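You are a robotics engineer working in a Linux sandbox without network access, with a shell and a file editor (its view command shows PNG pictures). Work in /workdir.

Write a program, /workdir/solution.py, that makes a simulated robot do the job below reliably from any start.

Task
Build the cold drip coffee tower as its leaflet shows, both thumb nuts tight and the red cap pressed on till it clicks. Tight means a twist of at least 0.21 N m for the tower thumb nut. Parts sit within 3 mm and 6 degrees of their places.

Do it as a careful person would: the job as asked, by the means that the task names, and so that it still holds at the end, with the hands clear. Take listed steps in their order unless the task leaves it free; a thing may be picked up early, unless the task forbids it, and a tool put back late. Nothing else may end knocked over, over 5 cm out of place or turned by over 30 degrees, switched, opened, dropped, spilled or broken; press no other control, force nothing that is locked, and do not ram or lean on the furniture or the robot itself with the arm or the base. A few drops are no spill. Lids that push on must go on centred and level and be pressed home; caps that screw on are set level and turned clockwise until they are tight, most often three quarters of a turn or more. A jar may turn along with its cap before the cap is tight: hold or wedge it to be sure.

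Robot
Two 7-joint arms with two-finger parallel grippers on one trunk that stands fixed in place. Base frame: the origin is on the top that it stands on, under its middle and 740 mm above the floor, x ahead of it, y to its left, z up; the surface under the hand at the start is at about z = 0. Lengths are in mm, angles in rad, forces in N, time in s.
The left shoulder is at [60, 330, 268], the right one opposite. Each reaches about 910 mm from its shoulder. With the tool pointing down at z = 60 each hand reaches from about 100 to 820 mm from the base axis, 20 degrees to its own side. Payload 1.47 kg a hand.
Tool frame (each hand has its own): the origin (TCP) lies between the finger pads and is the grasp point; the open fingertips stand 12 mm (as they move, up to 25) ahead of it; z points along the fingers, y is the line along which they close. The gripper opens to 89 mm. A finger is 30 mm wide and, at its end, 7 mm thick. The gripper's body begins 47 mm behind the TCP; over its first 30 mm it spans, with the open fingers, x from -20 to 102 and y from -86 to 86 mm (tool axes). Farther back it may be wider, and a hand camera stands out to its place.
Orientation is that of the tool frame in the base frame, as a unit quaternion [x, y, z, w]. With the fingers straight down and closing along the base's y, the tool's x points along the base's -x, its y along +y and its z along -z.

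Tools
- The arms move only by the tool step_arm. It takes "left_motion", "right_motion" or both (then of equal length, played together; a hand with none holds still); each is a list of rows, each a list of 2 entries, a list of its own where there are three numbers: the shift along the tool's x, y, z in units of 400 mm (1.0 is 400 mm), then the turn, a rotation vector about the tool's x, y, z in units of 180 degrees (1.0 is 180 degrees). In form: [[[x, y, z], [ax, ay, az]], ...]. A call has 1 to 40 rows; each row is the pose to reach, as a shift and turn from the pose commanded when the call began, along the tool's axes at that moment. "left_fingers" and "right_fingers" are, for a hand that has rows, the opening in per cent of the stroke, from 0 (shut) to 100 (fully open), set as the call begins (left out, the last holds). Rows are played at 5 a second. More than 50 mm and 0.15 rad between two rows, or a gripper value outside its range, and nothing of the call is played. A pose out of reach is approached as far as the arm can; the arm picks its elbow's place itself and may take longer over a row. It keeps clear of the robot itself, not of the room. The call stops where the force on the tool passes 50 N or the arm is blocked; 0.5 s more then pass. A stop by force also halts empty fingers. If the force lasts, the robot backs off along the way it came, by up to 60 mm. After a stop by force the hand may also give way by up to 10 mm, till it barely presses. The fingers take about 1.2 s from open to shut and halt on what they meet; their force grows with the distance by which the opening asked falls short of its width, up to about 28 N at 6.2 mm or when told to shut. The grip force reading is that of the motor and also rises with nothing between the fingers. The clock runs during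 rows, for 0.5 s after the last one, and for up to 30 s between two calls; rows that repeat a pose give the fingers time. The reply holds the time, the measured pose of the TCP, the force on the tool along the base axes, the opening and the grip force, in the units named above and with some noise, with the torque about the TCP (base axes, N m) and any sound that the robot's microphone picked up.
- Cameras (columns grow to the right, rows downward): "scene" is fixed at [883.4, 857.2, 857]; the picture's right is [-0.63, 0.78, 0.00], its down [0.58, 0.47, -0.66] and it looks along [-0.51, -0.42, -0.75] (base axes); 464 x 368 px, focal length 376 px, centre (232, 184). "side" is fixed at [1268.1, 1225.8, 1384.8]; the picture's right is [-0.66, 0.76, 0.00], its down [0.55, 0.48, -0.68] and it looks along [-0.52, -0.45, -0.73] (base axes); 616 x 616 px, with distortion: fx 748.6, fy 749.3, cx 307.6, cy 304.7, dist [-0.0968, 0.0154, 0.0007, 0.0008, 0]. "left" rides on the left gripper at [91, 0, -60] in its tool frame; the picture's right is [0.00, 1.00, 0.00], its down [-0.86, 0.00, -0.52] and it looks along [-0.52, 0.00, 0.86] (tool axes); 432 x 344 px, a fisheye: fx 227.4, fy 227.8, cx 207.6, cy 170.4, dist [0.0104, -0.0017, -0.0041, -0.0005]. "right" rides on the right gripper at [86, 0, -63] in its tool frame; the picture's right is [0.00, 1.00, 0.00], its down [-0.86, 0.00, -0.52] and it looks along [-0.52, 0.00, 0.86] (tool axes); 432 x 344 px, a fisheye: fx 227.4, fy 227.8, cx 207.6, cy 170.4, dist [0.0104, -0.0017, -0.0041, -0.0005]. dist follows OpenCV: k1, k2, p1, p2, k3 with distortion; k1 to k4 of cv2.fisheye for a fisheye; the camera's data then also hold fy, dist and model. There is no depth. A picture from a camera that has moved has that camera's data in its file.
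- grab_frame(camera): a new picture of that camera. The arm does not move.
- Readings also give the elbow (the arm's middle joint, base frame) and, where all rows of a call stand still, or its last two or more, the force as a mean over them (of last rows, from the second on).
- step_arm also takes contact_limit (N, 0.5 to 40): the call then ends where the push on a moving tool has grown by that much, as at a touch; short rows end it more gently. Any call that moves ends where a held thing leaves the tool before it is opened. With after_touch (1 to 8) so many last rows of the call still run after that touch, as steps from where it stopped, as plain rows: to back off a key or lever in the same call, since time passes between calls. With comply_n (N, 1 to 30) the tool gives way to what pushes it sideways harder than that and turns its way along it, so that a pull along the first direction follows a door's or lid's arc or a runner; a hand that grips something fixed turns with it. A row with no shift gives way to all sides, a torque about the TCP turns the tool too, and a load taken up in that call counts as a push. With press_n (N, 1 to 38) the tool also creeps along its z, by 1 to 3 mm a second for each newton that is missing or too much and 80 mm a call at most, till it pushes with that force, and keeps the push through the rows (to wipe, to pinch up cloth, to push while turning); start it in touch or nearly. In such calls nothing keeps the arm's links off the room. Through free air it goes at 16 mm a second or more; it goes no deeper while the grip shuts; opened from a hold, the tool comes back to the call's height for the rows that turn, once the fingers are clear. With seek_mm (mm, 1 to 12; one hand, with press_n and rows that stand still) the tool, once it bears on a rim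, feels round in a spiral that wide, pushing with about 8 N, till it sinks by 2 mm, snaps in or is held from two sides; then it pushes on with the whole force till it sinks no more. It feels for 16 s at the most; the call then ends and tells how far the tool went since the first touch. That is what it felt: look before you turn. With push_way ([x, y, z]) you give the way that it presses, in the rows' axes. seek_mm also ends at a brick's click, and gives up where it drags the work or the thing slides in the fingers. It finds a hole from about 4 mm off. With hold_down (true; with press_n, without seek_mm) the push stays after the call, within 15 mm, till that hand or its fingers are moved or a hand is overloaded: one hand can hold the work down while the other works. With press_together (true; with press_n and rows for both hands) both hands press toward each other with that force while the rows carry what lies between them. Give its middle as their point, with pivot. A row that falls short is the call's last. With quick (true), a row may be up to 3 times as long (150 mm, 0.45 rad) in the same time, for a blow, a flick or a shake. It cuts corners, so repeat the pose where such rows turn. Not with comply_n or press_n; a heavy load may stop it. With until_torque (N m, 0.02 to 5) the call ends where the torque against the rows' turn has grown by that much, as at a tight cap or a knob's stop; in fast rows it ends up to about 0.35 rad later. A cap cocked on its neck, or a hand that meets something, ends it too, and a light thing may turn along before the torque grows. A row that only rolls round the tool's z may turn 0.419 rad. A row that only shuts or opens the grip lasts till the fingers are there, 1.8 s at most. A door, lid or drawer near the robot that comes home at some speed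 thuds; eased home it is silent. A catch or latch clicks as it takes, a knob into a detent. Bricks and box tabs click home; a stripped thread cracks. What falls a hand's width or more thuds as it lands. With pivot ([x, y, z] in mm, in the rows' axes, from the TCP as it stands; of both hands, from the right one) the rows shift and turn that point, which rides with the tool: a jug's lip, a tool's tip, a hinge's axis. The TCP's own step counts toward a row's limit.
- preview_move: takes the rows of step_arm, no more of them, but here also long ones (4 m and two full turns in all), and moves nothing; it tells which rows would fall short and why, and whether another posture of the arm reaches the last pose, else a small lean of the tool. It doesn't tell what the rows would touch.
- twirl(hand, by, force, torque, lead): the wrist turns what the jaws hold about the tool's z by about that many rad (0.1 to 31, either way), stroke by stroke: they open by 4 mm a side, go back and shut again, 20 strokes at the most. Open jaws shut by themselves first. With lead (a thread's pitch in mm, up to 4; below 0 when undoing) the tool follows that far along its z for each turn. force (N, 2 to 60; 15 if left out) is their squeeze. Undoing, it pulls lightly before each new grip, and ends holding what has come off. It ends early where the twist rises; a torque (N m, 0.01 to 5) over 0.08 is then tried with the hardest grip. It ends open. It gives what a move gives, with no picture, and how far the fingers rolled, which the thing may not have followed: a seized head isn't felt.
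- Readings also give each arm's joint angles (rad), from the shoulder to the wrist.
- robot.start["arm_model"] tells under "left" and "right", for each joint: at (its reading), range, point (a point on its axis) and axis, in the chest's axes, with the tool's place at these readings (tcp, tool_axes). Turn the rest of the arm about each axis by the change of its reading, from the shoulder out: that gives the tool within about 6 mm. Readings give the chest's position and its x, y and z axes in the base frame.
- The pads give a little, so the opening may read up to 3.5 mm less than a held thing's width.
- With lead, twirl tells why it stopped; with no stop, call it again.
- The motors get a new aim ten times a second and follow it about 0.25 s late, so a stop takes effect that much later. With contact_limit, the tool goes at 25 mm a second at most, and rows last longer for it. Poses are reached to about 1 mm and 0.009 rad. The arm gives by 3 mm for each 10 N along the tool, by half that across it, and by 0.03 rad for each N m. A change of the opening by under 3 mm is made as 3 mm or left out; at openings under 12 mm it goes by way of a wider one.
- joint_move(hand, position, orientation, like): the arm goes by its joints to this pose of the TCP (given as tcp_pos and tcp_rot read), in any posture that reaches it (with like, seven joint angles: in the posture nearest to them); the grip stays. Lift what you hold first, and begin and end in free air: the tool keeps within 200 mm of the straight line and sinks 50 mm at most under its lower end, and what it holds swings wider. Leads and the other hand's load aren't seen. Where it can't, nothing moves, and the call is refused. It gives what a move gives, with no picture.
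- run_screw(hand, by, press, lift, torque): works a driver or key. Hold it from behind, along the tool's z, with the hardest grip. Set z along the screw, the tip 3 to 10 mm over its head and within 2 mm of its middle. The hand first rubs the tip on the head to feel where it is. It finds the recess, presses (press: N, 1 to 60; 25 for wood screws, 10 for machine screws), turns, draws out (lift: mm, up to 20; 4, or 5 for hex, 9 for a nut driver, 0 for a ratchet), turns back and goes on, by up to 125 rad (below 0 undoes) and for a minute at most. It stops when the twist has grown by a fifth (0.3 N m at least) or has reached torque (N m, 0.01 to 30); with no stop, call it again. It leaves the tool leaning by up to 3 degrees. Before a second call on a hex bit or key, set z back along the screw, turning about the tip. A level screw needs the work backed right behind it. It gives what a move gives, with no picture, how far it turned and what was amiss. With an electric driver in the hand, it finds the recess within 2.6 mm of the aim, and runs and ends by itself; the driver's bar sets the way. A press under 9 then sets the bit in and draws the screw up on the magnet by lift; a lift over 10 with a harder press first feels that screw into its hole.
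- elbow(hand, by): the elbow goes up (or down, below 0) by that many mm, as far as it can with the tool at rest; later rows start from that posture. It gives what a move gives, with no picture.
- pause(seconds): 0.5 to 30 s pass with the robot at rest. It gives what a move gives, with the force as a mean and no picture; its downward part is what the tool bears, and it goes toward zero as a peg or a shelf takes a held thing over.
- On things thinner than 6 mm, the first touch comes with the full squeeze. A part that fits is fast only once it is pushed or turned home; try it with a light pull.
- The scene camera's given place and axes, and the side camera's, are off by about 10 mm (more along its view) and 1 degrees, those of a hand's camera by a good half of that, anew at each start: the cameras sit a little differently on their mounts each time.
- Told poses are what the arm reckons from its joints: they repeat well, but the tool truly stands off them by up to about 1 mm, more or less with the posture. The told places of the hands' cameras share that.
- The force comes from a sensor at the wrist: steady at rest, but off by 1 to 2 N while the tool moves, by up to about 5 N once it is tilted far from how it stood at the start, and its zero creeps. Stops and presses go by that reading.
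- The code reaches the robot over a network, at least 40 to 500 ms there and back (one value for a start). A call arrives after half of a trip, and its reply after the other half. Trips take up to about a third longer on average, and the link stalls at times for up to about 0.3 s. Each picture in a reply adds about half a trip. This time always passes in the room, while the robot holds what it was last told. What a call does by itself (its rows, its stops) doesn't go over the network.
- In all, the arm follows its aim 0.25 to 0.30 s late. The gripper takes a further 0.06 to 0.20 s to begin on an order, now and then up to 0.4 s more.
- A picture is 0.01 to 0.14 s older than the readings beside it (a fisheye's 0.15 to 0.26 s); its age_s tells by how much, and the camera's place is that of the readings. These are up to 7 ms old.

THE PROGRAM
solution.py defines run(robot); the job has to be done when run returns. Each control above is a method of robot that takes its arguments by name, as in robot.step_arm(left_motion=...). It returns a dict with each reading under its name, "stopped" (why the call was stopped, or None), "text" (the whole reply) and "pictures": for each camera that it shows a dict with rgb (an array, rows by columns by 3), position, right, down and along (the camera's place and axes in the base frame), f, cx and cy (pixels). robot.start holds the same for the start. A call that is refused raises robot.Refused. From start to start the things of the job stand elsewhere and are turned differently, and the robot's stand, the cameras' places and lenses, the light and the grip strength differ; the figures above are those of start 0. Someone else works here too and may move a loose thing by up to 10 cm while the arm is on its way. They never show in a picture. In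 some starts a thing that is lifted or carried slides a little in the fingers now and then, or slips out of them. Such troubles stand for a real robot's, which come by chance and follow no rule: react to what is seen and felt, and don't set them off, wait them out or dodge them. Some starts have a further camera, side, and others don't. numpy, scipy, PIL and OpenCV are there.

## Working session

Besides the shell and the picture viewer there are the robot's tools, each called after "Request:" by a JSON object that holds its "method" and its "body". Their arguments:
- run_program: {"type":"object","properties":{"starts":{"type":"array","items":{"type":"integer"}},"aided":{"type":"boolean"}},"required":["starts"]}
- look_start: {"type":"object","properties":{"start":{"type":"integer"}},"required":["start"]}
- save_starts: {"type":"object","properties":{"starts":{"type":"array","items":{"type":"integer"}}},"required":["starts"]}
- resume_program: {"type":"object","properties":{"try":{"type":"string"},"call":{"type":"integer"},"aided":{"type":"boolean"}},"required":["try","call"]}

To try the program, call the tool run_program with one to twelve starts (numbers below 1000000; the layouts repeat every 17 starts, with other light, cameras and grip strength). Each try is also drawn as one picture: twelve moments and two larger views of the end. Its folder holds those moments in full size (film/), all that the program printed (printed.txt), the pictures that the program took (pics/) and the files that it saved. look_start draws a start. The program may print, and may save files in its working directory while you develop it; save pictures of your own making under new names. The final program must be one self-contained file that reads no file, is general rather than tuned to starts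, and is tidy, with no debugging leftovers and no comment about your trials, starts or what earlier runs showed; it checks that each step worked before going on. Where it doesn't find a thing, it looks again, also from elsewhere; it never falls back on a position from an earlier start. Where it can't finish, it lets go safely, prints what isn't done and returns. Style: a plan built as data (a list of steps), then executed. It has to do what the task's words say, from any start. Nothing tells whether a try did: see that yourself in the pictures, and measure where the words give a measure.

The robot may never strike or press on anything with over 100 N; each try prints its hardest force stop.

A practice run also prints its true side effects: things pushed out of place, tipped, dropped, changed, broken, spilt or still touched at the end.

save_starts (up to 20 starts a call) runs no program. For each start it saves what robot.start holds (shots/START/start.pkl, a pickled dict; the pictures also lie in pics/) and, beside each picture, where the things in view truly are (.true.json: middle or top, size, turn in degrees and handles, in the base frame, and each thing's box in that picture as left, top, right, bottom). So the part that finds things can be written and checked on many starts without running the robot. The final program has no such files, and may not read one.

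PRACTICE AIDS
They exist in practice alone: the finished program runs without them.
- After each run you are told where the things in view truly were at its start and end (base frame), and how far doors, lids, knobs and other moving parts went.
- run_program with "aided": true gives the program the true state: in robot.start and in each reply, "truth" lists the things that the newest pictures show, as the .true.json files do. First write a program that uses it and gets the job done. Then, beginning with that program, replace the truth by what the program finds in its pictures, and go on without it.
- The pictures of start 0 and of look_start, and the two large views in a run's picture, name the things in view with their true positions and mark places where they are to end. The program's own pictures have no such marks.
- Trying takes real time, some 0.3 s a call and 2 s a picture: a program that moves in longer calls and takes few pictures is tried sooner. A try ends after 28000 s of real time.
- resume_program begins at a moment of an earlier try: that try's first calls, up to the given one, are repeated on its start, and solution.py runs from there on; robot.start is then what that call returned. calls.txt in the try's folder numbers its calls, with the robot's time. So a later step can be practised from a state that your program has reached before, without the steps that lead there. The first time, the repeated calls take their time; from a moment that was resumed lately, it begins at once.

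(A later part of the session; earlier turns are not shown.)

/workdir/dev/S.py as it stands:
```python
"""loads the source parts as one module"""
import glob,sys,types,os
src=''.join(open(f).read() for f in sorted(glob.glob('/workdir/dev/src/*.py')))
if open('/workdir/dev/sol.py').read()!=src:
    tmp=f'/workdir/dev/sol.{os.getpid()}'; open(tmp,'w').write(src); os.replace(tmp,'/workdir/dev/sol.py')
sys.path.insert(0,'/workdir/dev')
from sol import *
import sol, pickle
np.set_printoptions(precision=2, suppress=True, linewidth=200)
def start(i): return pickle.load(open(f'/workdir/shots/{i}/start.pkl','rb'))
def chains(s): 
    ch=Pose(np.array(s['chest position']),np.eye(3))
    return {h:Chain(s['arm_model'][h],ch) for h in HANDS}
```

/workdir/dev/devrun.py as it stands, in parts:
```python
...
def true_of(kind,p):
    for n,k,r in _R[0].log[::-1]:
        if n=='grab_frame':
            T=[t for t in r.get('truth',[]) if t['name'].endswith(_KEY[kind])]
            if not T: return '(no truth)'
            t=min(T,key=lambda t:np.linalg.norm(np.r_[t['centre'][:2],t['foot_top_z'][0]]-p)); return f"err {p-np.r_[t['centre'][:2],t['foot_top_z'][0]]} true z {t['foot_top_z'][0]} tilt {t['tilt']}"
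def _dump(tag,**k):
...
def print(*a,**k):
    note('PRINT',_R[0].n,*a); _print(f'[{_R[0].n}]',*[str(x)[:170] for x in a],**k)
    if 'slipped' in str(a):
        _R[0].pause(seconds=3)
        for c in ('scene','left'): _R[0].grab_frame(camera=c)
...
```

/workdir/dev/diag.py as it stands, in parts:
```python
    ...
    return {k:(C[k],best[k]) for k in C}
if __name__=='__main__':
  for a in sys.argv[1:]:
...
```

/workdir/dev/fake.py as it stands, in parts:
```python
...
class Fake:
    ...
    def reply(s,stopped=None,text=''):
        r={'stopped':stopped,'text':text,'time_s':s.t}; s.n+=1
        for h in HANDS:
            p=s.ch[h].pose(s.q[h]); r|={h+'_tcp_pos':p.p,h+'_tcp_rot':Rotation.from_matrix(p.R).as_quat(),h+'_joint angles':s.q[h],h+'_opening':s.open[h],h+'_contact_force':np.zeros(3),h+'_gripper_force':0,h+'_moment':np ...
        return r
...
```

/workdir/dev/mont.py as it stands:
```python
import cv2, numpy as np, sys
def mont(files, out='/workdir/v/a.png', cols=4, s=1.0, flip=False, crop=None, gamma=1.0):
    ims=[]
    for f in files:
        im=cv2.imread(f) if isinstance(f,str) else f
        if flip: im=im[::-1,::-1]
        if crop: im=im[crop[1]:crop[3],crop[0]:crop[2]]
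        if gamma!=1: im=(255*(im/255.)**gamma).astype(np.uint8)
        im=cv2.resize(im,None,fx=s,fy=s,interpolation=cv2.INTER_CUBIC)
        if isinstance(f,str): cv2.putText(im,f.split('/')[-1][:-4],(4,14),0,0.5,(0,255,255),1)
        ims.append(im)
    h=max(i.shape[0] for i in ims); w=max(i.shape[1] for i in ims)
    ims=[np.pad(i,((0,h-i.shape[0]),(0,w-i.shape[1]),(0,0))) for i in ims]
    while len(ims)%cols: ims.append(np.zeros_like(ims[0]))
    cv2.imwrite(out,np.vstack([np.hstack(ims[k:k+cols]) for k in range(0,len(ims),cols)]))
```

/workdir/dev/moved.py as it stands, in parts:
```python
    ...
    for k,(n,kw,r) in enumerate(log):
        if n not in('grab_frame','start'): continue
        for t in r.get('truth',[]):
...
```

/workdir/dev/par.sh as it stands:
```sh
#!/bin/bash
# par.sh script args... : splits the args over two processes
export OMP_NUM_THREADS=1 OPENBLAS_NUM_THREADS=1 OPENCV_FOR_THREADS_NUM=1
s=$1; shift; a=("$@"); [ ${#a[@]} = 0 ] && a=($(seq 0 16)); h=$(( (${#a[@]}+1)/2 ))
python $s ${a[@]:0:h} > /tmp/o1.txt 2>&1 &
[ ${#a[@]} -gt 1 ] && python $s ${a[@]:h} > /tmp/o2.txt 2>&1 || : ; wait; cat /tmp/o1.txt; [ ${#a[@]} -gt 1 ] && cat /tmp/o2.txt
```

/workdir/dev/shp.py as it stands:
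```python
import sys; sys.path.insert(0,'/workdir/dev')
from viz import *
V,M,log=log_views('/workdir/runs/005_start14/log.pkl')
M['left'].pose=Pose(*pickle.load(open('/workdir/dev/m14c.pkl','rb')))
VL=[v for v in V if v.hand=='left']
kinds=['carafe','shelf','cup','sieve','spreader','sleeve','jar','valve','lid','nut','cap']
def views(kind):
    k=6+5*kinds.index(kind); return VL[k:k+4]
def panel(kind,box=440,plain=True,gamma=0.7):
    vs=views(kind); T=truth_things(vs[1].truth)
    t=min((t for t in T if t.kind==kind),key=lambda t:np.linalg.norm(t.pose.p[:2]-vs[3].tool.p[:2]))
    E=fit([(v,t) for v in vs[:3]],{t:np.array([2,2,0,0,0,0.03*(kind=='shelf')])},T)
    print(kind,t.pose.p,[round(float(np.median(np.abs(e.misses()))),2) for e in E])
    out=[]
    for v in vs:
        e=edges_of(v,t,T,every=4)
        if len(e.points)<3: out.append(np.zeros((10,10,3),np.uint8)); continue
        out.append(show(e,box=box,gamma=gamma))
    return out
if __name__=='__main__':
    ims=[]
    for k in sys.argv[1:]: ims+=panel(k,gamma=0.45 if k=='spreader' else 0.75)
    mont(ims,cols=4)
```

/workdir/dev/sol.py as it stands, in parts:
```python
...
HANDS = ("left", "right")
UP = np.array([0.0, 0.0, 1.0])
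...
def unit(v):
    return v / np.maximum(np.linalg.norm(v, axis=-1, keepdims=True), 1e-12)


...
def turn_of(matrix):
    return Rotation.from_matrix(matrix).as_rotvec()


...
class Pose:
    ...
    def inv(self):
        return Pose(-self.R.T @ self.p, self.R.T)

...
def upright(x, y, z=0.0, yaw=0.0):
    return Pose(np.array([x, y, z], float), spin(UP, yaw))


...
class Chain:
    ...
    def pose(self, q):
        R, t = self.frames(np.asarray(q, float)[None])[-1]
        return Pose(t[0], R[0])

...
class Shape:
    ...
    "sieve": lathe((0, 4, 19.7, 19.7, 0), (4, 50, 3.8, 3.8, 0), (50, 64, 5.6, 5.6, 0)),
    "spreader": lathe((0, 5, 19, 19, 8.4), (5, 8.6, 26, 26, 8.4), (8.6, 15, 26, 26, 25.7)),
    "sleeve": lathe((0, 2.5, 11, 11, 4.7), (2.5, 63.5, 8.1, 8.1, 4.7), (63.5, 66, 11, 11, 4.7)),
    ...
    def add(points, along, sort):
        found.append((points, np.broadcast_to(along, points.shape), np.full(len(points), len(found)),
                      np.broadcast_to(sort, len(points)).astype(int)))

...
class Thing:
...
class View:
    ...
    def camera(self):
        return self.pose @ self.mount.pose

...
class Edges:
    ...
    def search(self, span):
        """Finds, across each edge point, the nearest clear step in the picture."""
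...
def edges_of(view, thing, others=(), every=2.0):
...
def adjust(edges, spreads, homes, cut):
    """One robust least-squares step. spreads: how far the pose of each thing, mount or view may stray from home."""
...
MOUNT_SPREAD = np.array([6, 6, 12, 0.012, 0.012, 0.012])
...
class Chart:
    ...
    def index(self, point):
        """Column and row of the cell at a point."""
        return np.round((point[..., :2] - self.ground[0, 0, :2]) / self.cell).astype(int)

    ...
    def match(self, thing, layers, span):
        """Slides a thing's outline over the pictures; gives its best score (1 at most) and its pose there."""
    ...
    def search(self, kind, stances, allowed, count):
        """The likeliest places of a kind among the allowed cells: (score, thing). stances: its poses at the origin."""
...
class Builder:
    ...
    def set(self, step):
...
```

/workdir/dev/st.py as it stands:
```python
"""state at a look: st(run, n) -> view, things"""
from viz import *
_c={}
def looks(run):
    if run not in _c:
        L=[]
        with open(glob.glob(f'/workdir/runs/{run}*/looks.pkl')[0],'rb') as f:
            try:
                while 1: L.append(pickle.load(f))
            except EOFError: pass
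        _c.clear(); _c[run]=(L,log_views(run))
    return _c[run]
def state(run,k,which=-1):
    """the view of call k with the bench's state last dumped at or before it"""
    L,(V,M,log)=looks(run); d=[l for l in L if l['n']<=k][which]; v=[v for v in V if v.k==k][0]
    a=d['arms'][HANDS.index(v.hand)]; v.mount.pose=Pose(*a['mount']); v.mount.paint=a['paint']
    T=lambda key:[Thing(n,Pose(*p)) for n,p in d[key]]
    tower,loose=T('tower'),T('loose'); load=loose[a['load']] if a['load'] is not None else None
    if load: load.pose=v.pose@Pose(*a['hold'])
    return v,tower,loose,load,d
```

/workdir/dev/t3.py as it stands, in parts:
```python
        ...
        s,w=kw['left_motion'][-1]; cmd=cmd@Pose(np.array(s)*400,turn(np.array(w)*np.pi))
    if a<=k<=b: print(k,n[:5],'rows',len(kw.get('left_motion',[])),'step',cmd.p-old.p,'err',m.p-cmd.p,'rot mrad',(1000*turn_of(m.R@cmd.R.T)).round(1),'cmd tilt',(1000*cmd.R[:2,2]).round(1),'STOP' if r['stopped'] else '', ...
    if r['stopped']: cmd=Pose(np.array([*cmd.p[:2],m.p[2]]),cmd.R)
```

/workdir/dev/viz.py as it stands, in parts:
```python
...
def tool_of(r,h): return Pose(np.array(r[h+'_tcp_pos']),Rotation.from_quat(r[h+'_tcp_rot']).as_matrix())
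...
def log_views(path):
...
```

```bash
cd /workdir/dev; cat > ends.py <<'E'
"""true offsets from the base's axis, at the first look of the press step and at the end"""
from st import *
for run in sys.argv[1:]:
    L,(V,M,log)=looks(run); n0=[l['n'] for l in L if l.get('step','').startswith('press')]
    for tag,upto in (('pre',n0[0] if n0 else 0),('end',len(log))):
        T={}
        for n,kw,r in log[:upto+1]:
            if n=='grab_frame':
                for t in r.get('truth',[]): T[t['name'].split()[-1]+('2' if 'shelf' in t['name'] and t['centre'][2]>150 else '')]=t
        if 'base' not in T: continue
        b=np.array(T['base']['centre'][:2]); print(run,tag,*[f"{k}{(np.array(T[k]['centre'][:2])-b).astype(int).tolist()}".replace(' ','') for k in ('carafe','shelf','cup','sieve','spreader','shelf2','jar','valve','lid','cap') if k in T])
E
python ends.py $(ls ../runs | grep ^023)
```

```text
023_start136 pre carafe[0,0] shelf[1,0] cup[1,0] sieve[1,0] spreader[1,-1] shelf2[0,-1] jar[0,0] valve[1,0] lid[1,-1] cap[1,0]
023_start136 end carafe[-1,0] shelf[0,0] cup[0,0] sieve[0,0] spreader[0,-1] shelf2[-1,-1] jar[1,0] valve[2,0] lid[2,0] cap[2,0]
023_start138 pre carafe[-1,1] shelf[0,1] cup[1,1] sieve[2,2] spreader[1,1] shelf2[0,0] jar[0,0] valve[1,0] lid[0,0] cap[1,1]
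023_start138 end carafe[-1,1] shelf[0,1] cup[1,1] sieve[2,2] spreader[2,1] shelf2[0,0] jar[2,1] valve[2,1] lid[3,1] cap[2,1]
023_start142 pre carafe[-1,-1] shelf[0,0] cup[0,0] sieve[1062,-315] spreader[0,0] shelf2[0,0] jar[-1,1] valve[-1,0] lid[-1,1] cap[-1,0]
023_start142 end carafe[-1,-1] shelf[0,0] cup[0,0] sieve[1062,-315] spreader[0,0] shelf2[0,0] jar[0,1] valve[1,1] lid[2,1] cap[1,1]
023_start143 pre carafe[0,1] shelf[0,0] cup[1,-1] sieve[0,-2] spreader[0,-2] shelf2[1,0] jar[-231,-193] valve[-86,139] lid[-69,-135] cap[163,147]
023_start143 end carafe[0,1] shelf[0,0] cup[1,-1] sieve[0,-2] spreader[0,-2] shelf2[1,0] jar[-231,-193] valve[-86,139] lid[-69,-135] cap[163,147]
023_start144 pre carafe[1,-1] shelf[1,-1] cup[2,-2] sieve[2,-3] spreader[2,-2] shelf2[0,0] jar[0,-1] valve[0,-1] lid[0,-1] cap[0,-1]
023_start144 end carafe[0,-1] shelf[0,-1] cup[1,-2] sieve[1,-3] spreader[1,-2] shelf2[0,0] jar[0,-1] valve[1,-1] lid[1,-1] cap[1,-1]
023_start146 pre carafe[0,0] shelf[0,0] cup[1,0] sieve[1,-1] spreader[1,-1] shelf2[1,1] jar[1,2] valve[2,2] lid[1,2] cap[1,3]
023_start146 end carafe[0,-1] shelf[0,-1] cup[1,-1] sieve[1,-2] spreader[1,-1] shelf2[1,0] jar[2,1] valve[2,2] lid[2,2] cap[2,2]
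023_start149 pre carafe[1,0] shelf[0,1] cup[0,1] sieve[0,2] spreader[0,1] shelf2[1,1] jar[1,1] valve[2,2] lid[1,1] cap[2,2]
023_start149 end carafe[1,0] shelf[1,1] cup[1,1] sieve[0,2] spreader[0,1] shelf2[1,1] jar[2,0] valve[3,0] lid[3,0] cap[3,0]
023_start150 pre carafe[0,1] shelf[1,0] cup[1,0] sieve[2,-1] spreader[2,0] shelf2[1,0] jar[0,0] valve[0,0] lid[0,0] cap[0,0]
023_start150 end carafe[0,1] shelf[1,0] cup[1,0] sieve[2,-1] spreader[2,0] shelf2[1,0] jar[0,0] valve[1,0] lid[1,0] cap[1,0]
023_start152 pre carafe[1,0] shelf[0,0] cup[0,1] sieve[0,0] spreader[1,1] shelf2[0,1] jar[1,1] valve[1,2] lid[1,1] cap[1,2]
023_start152 end carafe[1,0] shelf[0,0] cup[0,1] sieve[0,0] spreader[1,0] shelf2[0,1] jar[2,1] valve[2,1] lid[2,1] cap[2,1]
```

```bash
cd /workdir/dev; cat > series.py <<'E'
"""true offsets from the base's axis at the start of each step"""
from st import *
for run in sys.argv[1:]:
    L,(V,M,log)=looks(run); print(run); prev=''
    for l in [l for l in L if l.get('step')]:
        T={}
        for n,kw,r in log[:l['n']+1]:
            if n=='grab_frame':
                for t in r.get('truth',[]):
                    if 'shelf' in t['name'] and t['centre'][2]<50: continue
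                    T[t['name'].split()[-1]+('2' if 'shelf' in t['name'] and t['centre'][2]>150 else '')]=t
        if 'base' not in T: continue
        b=np.array(T['base']['centre'][:2]); s=' '.join([f"{k[:3]}{(np.array(T[k]['centre'][:2])-b).astype(int).tolist()}".replace(' ','') for k in ('carafe','shelf','cup','sieve','spreader','shelf2','jar','valve','lid','cap') if k in T and np.abs(T[k]['centre'][:2]-b).max()<10])
        if s!=prev: print('  ',l['step'][:14].ljust(14),s)
        prev=s
E
python series.py 023_start144 023_start138 023_start146; grep -E "==|sight|inspect|lower" ../runs/023_start144/notes.txt | sed -n 1,45p | cut -c1-170
```

```text
023_start144
   set the shelf  car[1,0]
   set the cup    car[1,0] she[0,0] she[1,0]
   set the sieve  car[1,0] she[1,0] cup[1,-1] she[1,0]
   set the spread car[1,0] she[1,0] cup[1,-1] sie[1,-1] she[1,0]
   set the sleeve car[1,0] she[0,0] cup[1,-1] sie[2,-1] spr[2,-1] she[1,0]
   set the sleeve car[1,-1] she[1,0] cup[2,-1] sie[2,-2] spr[2,-1] she[1,0]
   set the nut on car[1,-1] she[1,0] cup[2,-1] sie[2,-2] spr[2,-1] she[0,1]
   set the nut on car[1,0] she[1,0] cup[2,-1] sie[2,-2] spr[2,-1] she[0,1]
   set the jar    car[1,-1] she[1,-1] cup[2,-2] sie[2,-3] spr[2,-2] she[0,0]
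   set the valve  car[1,-1] she[1,-1] cup[2,-2] sie[2,-3] spr[2,-2] she[0,0] jar[0,0]
   set the lid    car[1,-1] she[1,-1] cup[2,-2] sie[2,-3] spr[2,-2] she[0,0] jar[0,-1] val[0,-1]
   set the cap    car[1,-1] she[1,-1] cup[2,-2] sie[2,-3] spr[2,-2] she[0,0] jar[0,-1] val[0,-1] lid[0,-1]
   press the cap  car[1,-1] she[1,-1] cup[2,-2] sie[2,-3] spr[2,-2] she[0,0] jar[0,-1] val[0,-1] lid[0,-1] cap[0,-1]
023_start138
   set the shelf  car[-1,1]
   set the cup    car[-1,1] she[0,1] she[0,1]
   set the sieve  car[-1,1] she[0,1] cup[1,1] she[0,1]
   set the spread car[-1,1] she[0,1] cup[1,1] sie[1,2] she[0,1]
   set the sleeve car[-1,1] she[0,1] cup[1,1] sie[1,2] spr[1,1] she[0,1]
   set the sleeve car[-1,1] she[0,1] cup[1,1] sie[2,2] spr[1,1] she[0,1]
   set the nut on car[-1,1] she[0,1] cup[1,1] sie[2,2] spr[1,1] she[0,0]
   set the nut on car[-1,1] she[1,0] cup[2,1] sie[2,1] spr[2,1] she[0,0]
   set the jar    car[-1,1] she[0,1] cup[1,1] sie[2,2] spr[1,1] she[0,0]
   set the valve  car[-1,1] she[0,1] cup[1,1] sie[2,2] spr[1,1] she[0,0] jar[0,0]
   set the lid    car[-1,1] she[0,1] cup[1,1] sie[2,2] spr[1,1] she[0,0] jar[0,0] val[1,0]
   set the cap    car[-1,1] she[0,1] cup[1,1] sie[2,2] spr[1,1] she[0,0] jar[0,0] val[1,0] lid[0,0]
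   press the cap  car[-1,1] she[0,1] cup[1,1] sie[2,2] spr[1,1] she[0,0] jar[0,0] val[1,0] lid[0,0] cap[1,1]
023_start146
   set the shelf  car[0,0]
   set the cup    car[0,0] she[0,0] she[0,0]
   set the sieve  car[0,0] she[0,0] cup[1,0] she[0,0]
   set the spread car[0,0] she[0,0] cup[1,0] sie[1,0] she[0,0]
   set the sleeve car[0,0] she[0,0] cup[1,0] sie[1,0] spr[1,0] she[0,0]
   set the shelf  car[0,0] she[0,0] cup[1,-1] sie[1,-1] spr[1,-1] she[0,0]
   set the nut on car[0,0] she[0,0] cup[1,-1] sie[1,-1] spr[1,-1] she[1,1]
   tighten the nu car[-1,-1] she[0,-1] cup[0,-1] sie[0,-2] spr[1,-1] she[0,0]
   set the nut on car[-1,-1] she[0,-1] cup[0,-1] sie[0,-1] spr[1,-1] she[0,0]
   tighten the nu car[0,0] she[1,0] cup[1,-1] sie[1,-1] spr[2,-1] she[1,1]
   set the jar    car[0,0] she[0,0] cup[1,0] sie[1,-1] spr[1,-1] she[1,1]
   set the valve  car[0,0] she[0,0] cup[1,0] sie[1,-1] spr[1,-1] she[1,1] jar[1,2]
   set the lid    car[0,0] she[0,0] cup[1,0] sie[1,-1] spr[1,-1] she[1,1] jar[1,2] val[2,1]
   set the cap    car[0,0] she[0,0] cup[1,0] sie[1,-1] spr[1,-1] she[1,1] jar[1,2] val[2,1] lid[1,2]
   press the cap  car[0,0] she[0,0] cup[1,0] sie[1,-1] spr[1,-1] she[1,1] jar[1,2] val[2,2] lid[1,2] cap[1,3]
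== 31 75s set the carafe
   50 sight_load 0.53 hold [-0.9 -0.  47.2] tilt 0.6 err [-0.4  0.5  0.3] true z 42.0 tilt 0
   50 sight place-base [0. 0. 0.] base err [ 0.9  0.2 -0. ] true z 0.0 tilt 0
   52 sight_load 0.56 hold [-0.7 -0.1 47.1] tilt 0.1 err [-0.3  0.2  1.2] true z 27.0 tilt 0
   52 sight place-base [0. 0. 0.] base err [ 1.1 -0.1  0.1] true z 0.0 tilt 0
   54 lower 3.9 F [ 0.   0.1 -1. ]
   57 lower 4.1 F [-0.6 -0.4 -0.2]
   60 lower 0.7 F [-0.2  0.3 -0.1]
   63 inspect carafe 0.49 seen-thought [-0.1 -0.1  0.9] err [-0.2 -0.3  0.8] true z 20.0 tilt 0
== 63 124s set the shelf
   90 sight_load 0.61 hold [  0.4 -29.   26.9] tilt 0.6 err [0.1 1.  0.3] true z 230.0 tilt 0
   90 sight place-base [0.1 0.2 0. ] base err [ 0.7  0.7 -0. ] true z 0.0 tilt 0
   92 sight_load 0.61 hold [  0.4 -29.1  26.9] tilt 0.6 err [0.2 0.4 1.3] true z 215.0 tilt 1
   92 sight place-base [ 0.7 -0.   0. ] base err [0.6 0.3 0. ] true z 0.0 tilt 0
   94 lower 103.0 F [-0.3  0.5 -0.7]
   97 lower 103.7 F [-3.5  0.5  0.7]
   100 lower 104.0 F [-0.3 -0.2 -0.1]
   103 lower 103.7 F [-0.2  0.  -0.2]
   106 lower -0.2 F [ 0.  -0.1 -0.1]
   109 inspect shelf 0.48 seen-thought [-0.7  0.1  0.4] err [0.7 0.4 0.1] true z 106.0 tilt 0
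== 109 193s set the cup
   125 sight_load 0.65 hold [ 0.1 -0.1 55.5] tilt 0.5 err [-0.5  0.1  0.6] true z 136.0 tilt 0
   125 sight place-base [ 0.1 -0.   0. ] base err [ 1.  -0.1 -0.2] true z 0.0 tilt 0
   127 sight_load 0.66 hold [ 0.1 -0.1 55.5] tilt 0.1 err [-0.5 -0.3  0. ] true z 122.0 tilt 0
   127 sight place-base [-0.   0.2  0. ] base err [ 0.7 -0.1 -0.2] true z 0.0 tilt 0
   129 lower 0.0 F [-0.3  0.1  0.4]
   132 inspect cup 0.65 seen-thought [ 0.5 -0.8  0.2] err [0.3 0.3 0.2] true z 92.0 tilt 0
== 132 232s set the sieve
   146 sight_load 0.49 hold [ 0.5  0.1 78.5] tilt 0.3 err [-0.4 -0.  -0.2] true z 164.0 tilt 0
   146 sight place-base [ 0.3 -0.2  0. ] base err [ 1.2 -0.5 -0.2] true z 0.0 tilt 0
   148 sight_load 0.53 hold [ 0.6  0.  78.5] tilt 0.5 err [-0.2 -0.2  0.3] true z 150.0 tilt 0
   148 sight place-base [ 0.1 -0.2  0. ] base err [ 1.1 -0.6 -0. ] true z 0.0 tilt 0
   150 lower 0.0 F [0.4 0.1 0.8]
   153 inspect sieve 0.38 seen-thought [ 0.6 -0.8 -0.6] err [ 1.  -0.5 -0.7] true z 96.0 tilt 0
== 153 267s set the spreader
   177 sight_load 0.5 hold [-0.4 -0.  26.2] tilt 0.7 err [-0.9  0.7 -0.1] true z 178.0 tilt 0
   177 sight place-base [0.9 0.2 0. ] base err [ 0.5 -1.  -0.3] true z 0.0 tilt 0
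   179 sight_load 0.46 hold [-0.3  0.  26.2] tilt 0.4 err [-1.   0.7  0.1] true z 164.0 tilt 1
   179 sight place-base [1.  0.3 0. ] base err [ 0.2 -0.8 -0.3] true z 0.0 tilt 0
   181 lower -0.4 F [-0.1  0.  -0.2]
   184 inspect spreader 0.5 seen-thought [ 0.4 -0.2 -0.4] err [-0.4  0.2 -0.5] true z 140.0 tilt 0
== 184 313s set the sleeve on one post
   202 sight_load 0.65 hold [-0.7  0.1 73.1] tilt 0.6 err [-0.4  0.7 -0.5] true z 230.0 tilt 0
   202 sight place-base [-0.1 -0.   0. ] base err [ 0.5 -1.2  0. ] true z 0.0 tilt 0
   204 sight_load 0.69 hold [-0.8  0.1 73.1] tilt 0.2 err [ 0.3  1.  -0.2] true z 216.0 tilt 0
```

```bash
cd /workdir/dev; cat > bias.py <<'E'
from viz import *
import re,collections
D=collections.defaultdict(list)
for run in sys.argv[1:]:
    V,M,log=log_views(run); V={v.k:v for v in V}; step=''; per=collections.defaultdict(list)
    for line in open(glob.glob(f'/workdir/runs/{run}*/notes.txt')[0]):
        if line.startswith('=='): step=line.split()[5]; continue
        m=re.match(r'\s+(\d+) (\w+) .*err \[(.*?)\]',line)
        if not m or int(m[1]) not in V: continue
        v=V[int(m[1])]; e=np.array(m[3].split(),float)
        if np.abs(e).max()>4: continue
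        x=unit(v.pose.R[:,0]*[1,1,0]); e=np.array([e@x,e@np.cross(UP,x),e[2]])
        D[m[2],step].append(e); per[m[2],v.hand].append(e)
    print(run,*[f'{k[0]}/{k[1][0]} {np.mean(e,0).round(1)}({len(e)})' for k,e in sorted(per.items()) if k[0] in('sight','sight_load')])
for k,e in sorted(D.items()): print(k,len(e),np.mean(e,0),np.std(e,0))
print({k:v for k,v in v.lens.items()})
E
python bias.py $(ls ../runs | grep ^023)
```

```text
023_start136 sight/l [ 0.3 -0.  -0.3](28) sight_load/l [-0.4  0.   0.1](28)
023_start138 sight/l [ 0.5  0.4 -0.3](28) sight_load/l [-0.4  0.3  0.1](28)
023_start142 sight/l [ 0.7  0.2 -0.1](26) sight_load/l [-0.2 -0.   0.4](30)
023_start143 sight/l [ 0.5 -0.1 -0.4](26) sight_load/l [-0.4  0.2  0.1](30) sight_load/r [ 0.6 -0.1  0.4](1)
023_start144 sight/l [ 1.   0.3 -0.1](28) sight_load/l [-0.3  0.1  0.1](28)
023_start146 sight/l [ 0.5  0.4 -0.2](14) sight/r [ 0.9 -0.  -0.2](14) sight_load/l [-0.4 -0.  -0.3](16) sight_load/r [-0.2  0.1  0.6](14)
023_start149 sight/l [1.  0.3 0. ](28) sight_load/l [-0.3  0.1  0.3](26)
023_start150 sight/l [ 0.4  0.3 -0.2](26) sight/r [ 0.4  0.2 -0.1](2) sight_load/l [-0.5  0.1  0. ](26) sight_load/r [-0.   0.8  0.4](2)
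023_start152 sight/l [ 0.6 -0.2 -0.2](24) sight/r [ 1.1  0.2 -0.3](4) sight_load/l [ 0.  -0.1 -0.3](25) sight_load/r [-0.3 -0.3 -0.1](4)
('confirm', 'cap') 16 [ 0.34  0.31 -0.07] [0.49 0.2  0.08]
('confirm', 'carafe') 19 [-0.05  0.16  0.06] [0.57 0.56 0.12]
('confirm', 'cup') 21 [-0.11  0.27  0.06] [0.53 0.39 0.07]
('confirm', 'jar') 28 [ 0.16  0.23 -0.02] [0.65 0.4  0.04]
('confirm', 'lid') 16 [ 0.31  0.19 -0.23] [0.51 0.47 0.07]
('confirm', 'nut') 42 [ 0.47  0.19 -0.07] [0.63 0.37 0.07]
('confirm', 'shelf') 42 [ 0.45  0.32 -0.05] [0.38 0.38 0.21]
('confirm', 'sieve') 20 [-0.51  0.34 -0.03] [0.87 0.62 0.04]
('confirm', 'sleeve') 38 [-0.2   0.16 -0.08] [0.41 0.49 0.08]
('confirm', 'spreader') 19 [-0.35  0.55 -0.08] [0.46 0.53 0.1 ]
('confirm', 'valve') 16 [-0.17  0.16 -0.03] [0.4  0.46 0.05]
('inspect', 'cap') 55 [-0.25  0.15 -0.53] [0.79 0.63 1.05]
('inspect', 'carafe') 9 [ 0.11 -0.01  1.06] [0.62 0.38 0.61]
('inspect', 'cup') 9 [0.07 0.04 0.29] [0.23 0.25 0.16]
('inspect', 'jar') 8 [0.19 0.1  0.39] [0.5  0.57 0.14]
('inspect', 'lid') 8 [ 0.32  0.02 -0.65] [0.44 0.45 0.31]
('inspect', 'nut') 98 [ 0.3   0.12 -0.03] [0.52 0.41 0.67]
('inspect', 'shelf') 18 [0.34 0.13 0.03] [0.39 0.35 0.3 ]
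('inspect', 'sieve') 8 [ 0.65  0.22 -0.56] [0.43 0.41 0.18]
('inspect', 'sleeve') 18 [-0.1   0.02 -0.41] [0.54 0.49 0.32]
('inspect', 'spreader') 9 [-0.41 -0.2  -0.22] [0.46 0.17 0.44]
('inspect', 'valve') 8 [-0.36  0.38 -0.76] [0.78 0.36 0.59]
('sight', 'cap') 16 [ 0.66  0.18 -0.16] [0.55 0.89 0.12]
('sight', 'carafe') 18 [ 0.65 -0.03 -0.  ] [0.42 0.54 0.23]
('sight', 'cup') 18 [ 0.8   0.13 -0.32] [0.33 0.26 0.26]
('sight', 'jar') 22 [ 0.7   0.39 -0.22] [0.54 0.74 0.12]
('sight', 'lid') 16 [ 0.39  0.29 -0.16] [0.61 0.83 0.13]
('sight', 'nut') 36 [ 0.77  0.1  -0.21] [0.87 0.5  0.15]
('sight', 'shelf') 36 [ 0.76 -0.17 -0.19] [0.57 0.28 0.18]
('sight', 'sieve') 16 [ 0.84 -0.04 -0.23] [0.42 0.47 0.23]
('sight', 'sleeve') 36 [ 0.42  0.35 -0.18] [0.55 0.56 0.17]
('sight', 'spreader') 18 [ 0.58  0.13 -0.39] [0.36 0.47 0.23]
('sight', 'valve') 16 [ 0.57  0.43 -0.17] [0.36 1.04 0.07]
('sight_load', 'cap') 16 [-0.76 -0.09 -0.79] [0.6  0.49 0.59]
('sight_load', 'carafe') 19 [-0.5  -0.12  0.7 ] [0.6  0.46 0.41]
('sight_load', 'cup') 19 [-0.27  0.15  0.28] [0.29 0.32 0.37]
('sight_load', 'jar') 25 [-0.16  0.18  0.6 ] [0.63 0.37 0.65]
('sight_load', 'lid') 16 [ 0.2   0.07 -0.16] [0.35 0.38 0.52]
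('sight_load', 'nut') 38 [-0.18 -0.04 -0.26] [0.45 0.4  0.38]
('sight_load', 'shelf') 39 [0.41 0.29 0.81] [0.35 0.31 0.93]
('sight_load', 'sieve') 16 [0.05 0.12 0.19] [0.32 0.39 0.45]
('sight_load', 'sleeve') 37 [-1.15  0.12 -0.57] [0.67 0.35 0.58]
('sight_load', 'spreader') 16 [-0.67 -0.16  0.01] [0.41 0.39 0.39]
('sight_load', 'valve') 17 [-0.55  0.18  0.19] [0.93 0.42 0.72]
{'position': array([177. , 248.5, 387.4]), 'right': array([-0.64,  0.77,  0.  ]), 'down': array([0.66, 0.54, 0.52]), 'along': array([ 0.4 ,  0.33, -0.85]), 'f': 227.4, 'cx': 207.6, 'cy': 170.4, 'fy': 227.8, 'dist': array([ 0.01, -0.  , -0.  , -0.  ]), 'model': 'fisheye', 'age_s': 0.22}
```

```bash
cd /workdir/dev; cat > bund.py <<'E'
"""best mount given the truth, against the program's own calibration"""
from st import *
def gather(run,hand):
    L,(V,M,log)=looks(run); d=[l for l in L if l.get('step')][0]; own=Pose(*d['arms'][HANDS.index(hand)]['mount'])
    tags={}
    for l in L: tags.setdefault(l['n'],l['tag'])
    known={}; out=[]; seen=set()
    for v in V:
        if v.hand!=hand or not v.truth: continue
        key=tuple((v.pose.p/15).round())+(round(v.pose.yaw*3),)
        if key in seen: continue
        seen.add(key); T=[]
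        for t in v.truth:
            if 'leaflet' in t['name']: continue
            kind=t['name'].split()[-1]; c=np.r_[t['centre'][:2],t['foot_top_z'][0]]
            k=(kind,*c,t['yaw'] if kind in('base','shelf') else 0)
            if k not in known: known[k]=Thing(kind,upright(*c,np.radians(k[-1]))); known[k].tilt=t['tilt']
            T.append(known[k])
        out.append((v,T))
    return own,M[hand],out
def solve(run,hand):
    own,mount,data=gather(run,hand); mount.pose=own
    if len(data)<25: return
    use=[(v,T,[t for t in T if not t.tilt and np.linalg.norm(t.pose.p-v.camera.p)<(750 if v.k<40 else 380) and not(v.opening<85 and v.reading[hand+'_gripper_force']>10 and np.linalg.norm(t.pose.p-v.pose.p)<90)]) for v,T in data]
    things={t for _,_,U in use for t in U}
    spreads={t:np.array([.3,.3,.05 if t.pose.p[2]==0 else .3,0,0,.005*(t.kind in('base','shelf'))]) for t in things}|{v:np.repeat([.4,.0012],3) for v,_,_ in use}
    homes={k:k.pose for k in spreads}|{mount:mount.told}
    for span in (2.5,1.5):
        E=[e.search(span) for v,T,U in use for t in U for e in [edges_of(v,t,T,3)] if len(e.points)>10]
        for cut in (1.5*span,span): adjust(E,spreads|{mount:MOUNT_SPREAD},homes,cut)
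    d=mount.pose.p-own.p; r=turn_of(mount.pose.R@own.R.T)
    # apparent shift of a point on the tool axis
    ap=lambda z:(own@mount.pose.inv())([0,0,z])-[0,0,z]
    print(run,hand,len(use),'best-own p',d,'rot mrad',r*1000,'own error at z=20',ap(20),'z=200',ap(200),'z=420',ap(420),flush=True)
    return own,mount,use,E
if __name__=='__main__':
    for run in sys.argv[1:]:
        for h in HANDS: solve(run,h)
E
time ./par.sh bund.py $(ls ../runs | grep ^023)
```

```text
023_start136 left 95 best-own p [-0.46  0.26  0.1 ] rot mrad [0.44 1.51 0.7 ] own error at z=20 [ 0.34 -0.16 -0.23] z=200 [ 0.07 -0.08 -0.23] z=420 [-0.27  0.02 -0.23]
023_start138 left 92 best-own p [-0.49  0.29 -0.04] rot mrad [0.1  1.55 0.95] own error at z=20 [ 0.37 -0.2  -0.09] z=200 [ 0.09 -0.18 -0.09] z=420 [-0.25 -0.16 -0.09]
023_start142 left 124 best-own p [-0.64 -0.04  0.28] rot mrad [-0.13  1.38 -1.22] own error at z=20 [ 0.53 -0.08 -0.4 ] z=200 [ 0.28 -0.1  -0.4 ] z=420 [-0.02 -0.13 -0.4 ]
023_start143 left 102 best-own p [-0.39  0.31 -0.36] rot mrad [0.7  1.06 0.13] own error at z=20 [ 0.31 -0.25  0.27] z=200 [ 0.12 -0.12  0.27] z=420 [-0.12  0.03  0.27]
023_start144 left 92 best-own p [-0.49  0.43  0.58] rot mrad [1.08 0.08 1.2 ] own error at z=20 [ 0.49 -0.22 -0.59] z=200 [ 0.47 -0.02 -0.59] z=420 [ 0.46  0.22 -0.59]
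023_start146 left 56 best-own p [-0.54  0.06  0.06] rot mrad [-0.03  1.38 -0.67] own error at z=20 [ 0.43 -0.12 -0.18] z=200 [ 0.18 -0.13 -0.18] z=420 [-0.12 -0.14 -0.18]
023_start146 right 49 best-own p [-0.58 -0.07  0.31] rot mrad [ 0.27  1.08 -0.53] own error at z=20 [ 0.49  0.04 -0.41] z=200 [ 0.29  0.09 -0.41] z=420 [ 0.06  0.15 -0.41]
023_start149 left 89 best-own p [-0.78 -0.01  0.62] rot mrad [ 0.22  1.85 -1.26] own error at z=20 [ 0.62 -0.09 -0.8 ] z=200 [ 0.28 -0.05 -0.8 ] z=420 [-0.12 -0.   -0.8 ]
023_start150 left 89 best-own p [-0.58  0.03  0.09] rot mrad [ 0.24  1.33 -0.76] own error at z=20 [ 0.46 -0.08 -0.2 ] z=200 [ 0.22 -0.03 -0.2 ] z=420 [-0.07  0.02 -0.2 ]
023_start152 left 76 best-own p [-0.58  0.12  0.21] rot mrad [ 0.36  0.78 -0.34] own error at z=20 [ 0.51 -0.12 -0.27] z=200 [ 0.37 -0.05 -0.27] z=420 [ 0.2   0.03 -0.27]
real	2m33.458s
user	4m7.954s
sys	0m9.055s
```

```bash
cd /workdir/dev; cat shpfit.py | head -70
```

```text
from shp import *
def pfit(kind,make,p,VT,rounds=4,free=None):
    p=dict(p)
    def score(p):
        sh=make(**p); s=0
        if min(t[2]-t[1] for t in sh.tubes)<0.2: return -1
        sol.SHAPES[kind]=sh
        for v,t,T in VT:
            e=edges_of(v,t,T,every=1.5); c=e.contrast(e.pixels()); c=c/(c+0.15)
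            s+=sum(c[e.numbers==n].mean()*w for n,w in W[id(v)].items() if (e.numbers==n).any())
        return s
    for r in range(rounds):
        sol.SHAPES[kind]=make(**p); W={}
        for v,t,T in VT:
            fit([(v,t)],{t:np.array([1,1,.15,0,0,0.01*(kind in('shelf','base'))])},T,spans=(3,2,1.5))
            e=edges_of(v,t,T,every=1.5); W[id(v)]={n:(e.numbers==n).sum() for n in set(e.numbers)}
        for k in (free or p):
            ds=np.array([-4,-3,-2,-1.5,-1,-.5,0,.5,1,1.5,2,3,4])*[1,.5,.25,.12][r]*(1 if k[0]=='z' else .5)
            sc=[score({**p,k:p[k]+d}) for d in ds]; p[k]+=ds[int(np.argmax(sc))]
        print(kind,{k:round(float(x),2) for k,x in p.items()},flush=True)
    sol.SHAPES[kind]=make(**p)
    return p
def near(kind,n=6,maxd=260):
    c=[]
    for v in VL:
        T=truth_things(v.truth)
        for t in T:
            if t.kind!=kind or t.pose.p[2]>1: continue
            e=edges_of(v,t,T); d=np.linalg.norm(v.camera.p-t.pose.p)
            if len(e.points)>20 and d<maxd: c.append((-len(e.points),v.k,v,t,T))
    c.sort(key=lambda x:x[:2]); return [x[2:] for x in c[:n]]
MODELS={
'cup':(lambda r,rb,rc,z0,z1,zf:lathe((0,zf,r,r,0),(zf,z0,r,r,rb),(z0,z1,rc,rc,rb),(z1,54,r,r,rb)),dict(r=24,rb=21,rc=29,z0=24,z1=27,zf=4)),
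'spreader':(lambda rp,zp,rh,zh,r:lathe((0,zp,rp,rp,rh),(zp,zh,r,r,rh),(zh,15,r,r,25.7)),dict(rp=20,zp=5,rh=8,zh=8,r=26)),
'carafe':(lambda r,z1,z2,rn,z3,rl,rb:lathe((0,z1,r,r,0),(z1,z2,r,rn,0),(z2,z3,rn,rn,0),(z3,66,rl,rl,rb)),dict(r=29,z1=44,z2=55,rn=22.5,z3=61,rl=24.5,rb=21)),
'sieve':(lambda r,z1,rs,z2,rk:lathe((0,z1,r,r,0),(z1,z2,rs,rs,0),(z2,64,rk,rk,0)),dict(r=20,z1=4,rs=4,z2=48,rk=6)),
'sleeve':(lambda r,z1,rt,rb:lathe((0,z1,r,r,rb),(z1,66-z1,rt,rt,rb),(66-z1,66,r,r,rb)),dict(r=11,z1=3,rt=8.5,rb=5)),
'nut':(lambda r0,z1,r,rb:lathe((0,z1,r0,r0,rb),(z1,15,r,r,rb)),dict(r0=8,z1=5,r=15,rb=4)),
'jar':(lambda r0,rs,zs,z1,r,rb:lathe((0,3,r0,r0,0),(3,zs,r0,r0,rs),(zs,z1,r0,r0,20),(z1,68,r,r,rb)),dict(r0=23,rs=15,zs=9,z1=16,r=29,rb=26)),
'valve':(lambda r,z1,z2,rs,z3,rt:lathe((0,z1,r,r,0),(z1,z2,r,rs,0),(z2,z3,rs,rs,0),(z3,88,rt,rt,0)),dict(r=14,z1=7,z2=17,rs=4,z3=80,rt=2.5)),
'lid':(lambda r0,z1,r,rb:lathe((0,z1,r0,r0,rb),(z1,16,r,r,rb)),dict(r0=24.5,z1=7,r=29,rb=5)),
'cap':(lambda r,z:lathe((0,z,r,r,0)),dict(r=11,z=16)),
'shelf':(lambda r,rb,re,rh,h,z:lathe((0,z,r,r,rb))+lathe((0,z,re,re,rh),x=70)+lathe((0,z,re,re,rh),x=-70)+slab(34,60,h,0,z,False)+slab(-60,-34,h,0,z,False),dict(r=37,rb=26.5,re=14,rh=5,h=11,z=12)),
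}
if __name__=='__main__':
    ims=[]
    for kind in sys.argv[2:]:
        VT=near(kind); pfit(kind,*MODELS[kind],VT)
        ims+=[show(edges_of(v,t,T,every=4),box=320,gamma=0.45 if kind=='spreader' else 0.75) for v,t,T in VT]
        while len(ims)%6: ims.append(np.zeros((9,9,3),np.uint8))
    mont(ims,cols=6,out=f'/workdir/v/{sys.argv[1]}.png')
```

```bash
cd /workdir/dev; cat > shp2.py <<'E'
"""collects near views with best mounts -> pairs.pkl"""
from bund import *
out=[]
for run in sys.argv[1:]:
    for h in HANDS:
        r=solve(run,h)
        if not r: continue
        own,mount,use,E=r; L,(V,M,log)=looks(run); tags={}
        for l in L: tags.setdefault(l['n'],[]).append(l['tag'])
        for v,T,U in use:
            if v.k<40: continue
            v.pose=tool_of(v.reading,h)
            held=[t for t in T if t not in U and t.tilt<2 and v.reading[h+'_gripper_force']>10 and np.linalg.norm(t.pose.p-v.pose.p)<90]
            out.append(dict(run=run,k=v.k,lens=v.lens,rgb=v.rgb.astype(np.uint8),mount=(mount.pose.p,mount.pose.R),own=(own.p,own.R),pose=(v.pose.p,v.pose.R),opening=v.opening,things=[(t.kind,t.pose.p,t.pose.R,t.tilt,t in held) for t in T],tags=tags.get(v.k,[])))
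pickle.dump(out,open(f'/tmp/pairs_{sys.argv[1]}.pkl','wb'))
E
time ./par.sh shp2.py $(ls ../runs | grep ^023) >/dev/null; ls -la /tmp/pairs*
```

```text
-rw-r--r-- 1 agent agent 215042239 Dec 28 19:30 /tmp/pairs_023_start136.pkl
-rw-r--r-- 1 agent agent 150211267 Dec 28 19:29 /tmp/pairs_023_start146.pkl
real	2m43.502s
user	4m4.276s
sys	0m27.926s
```

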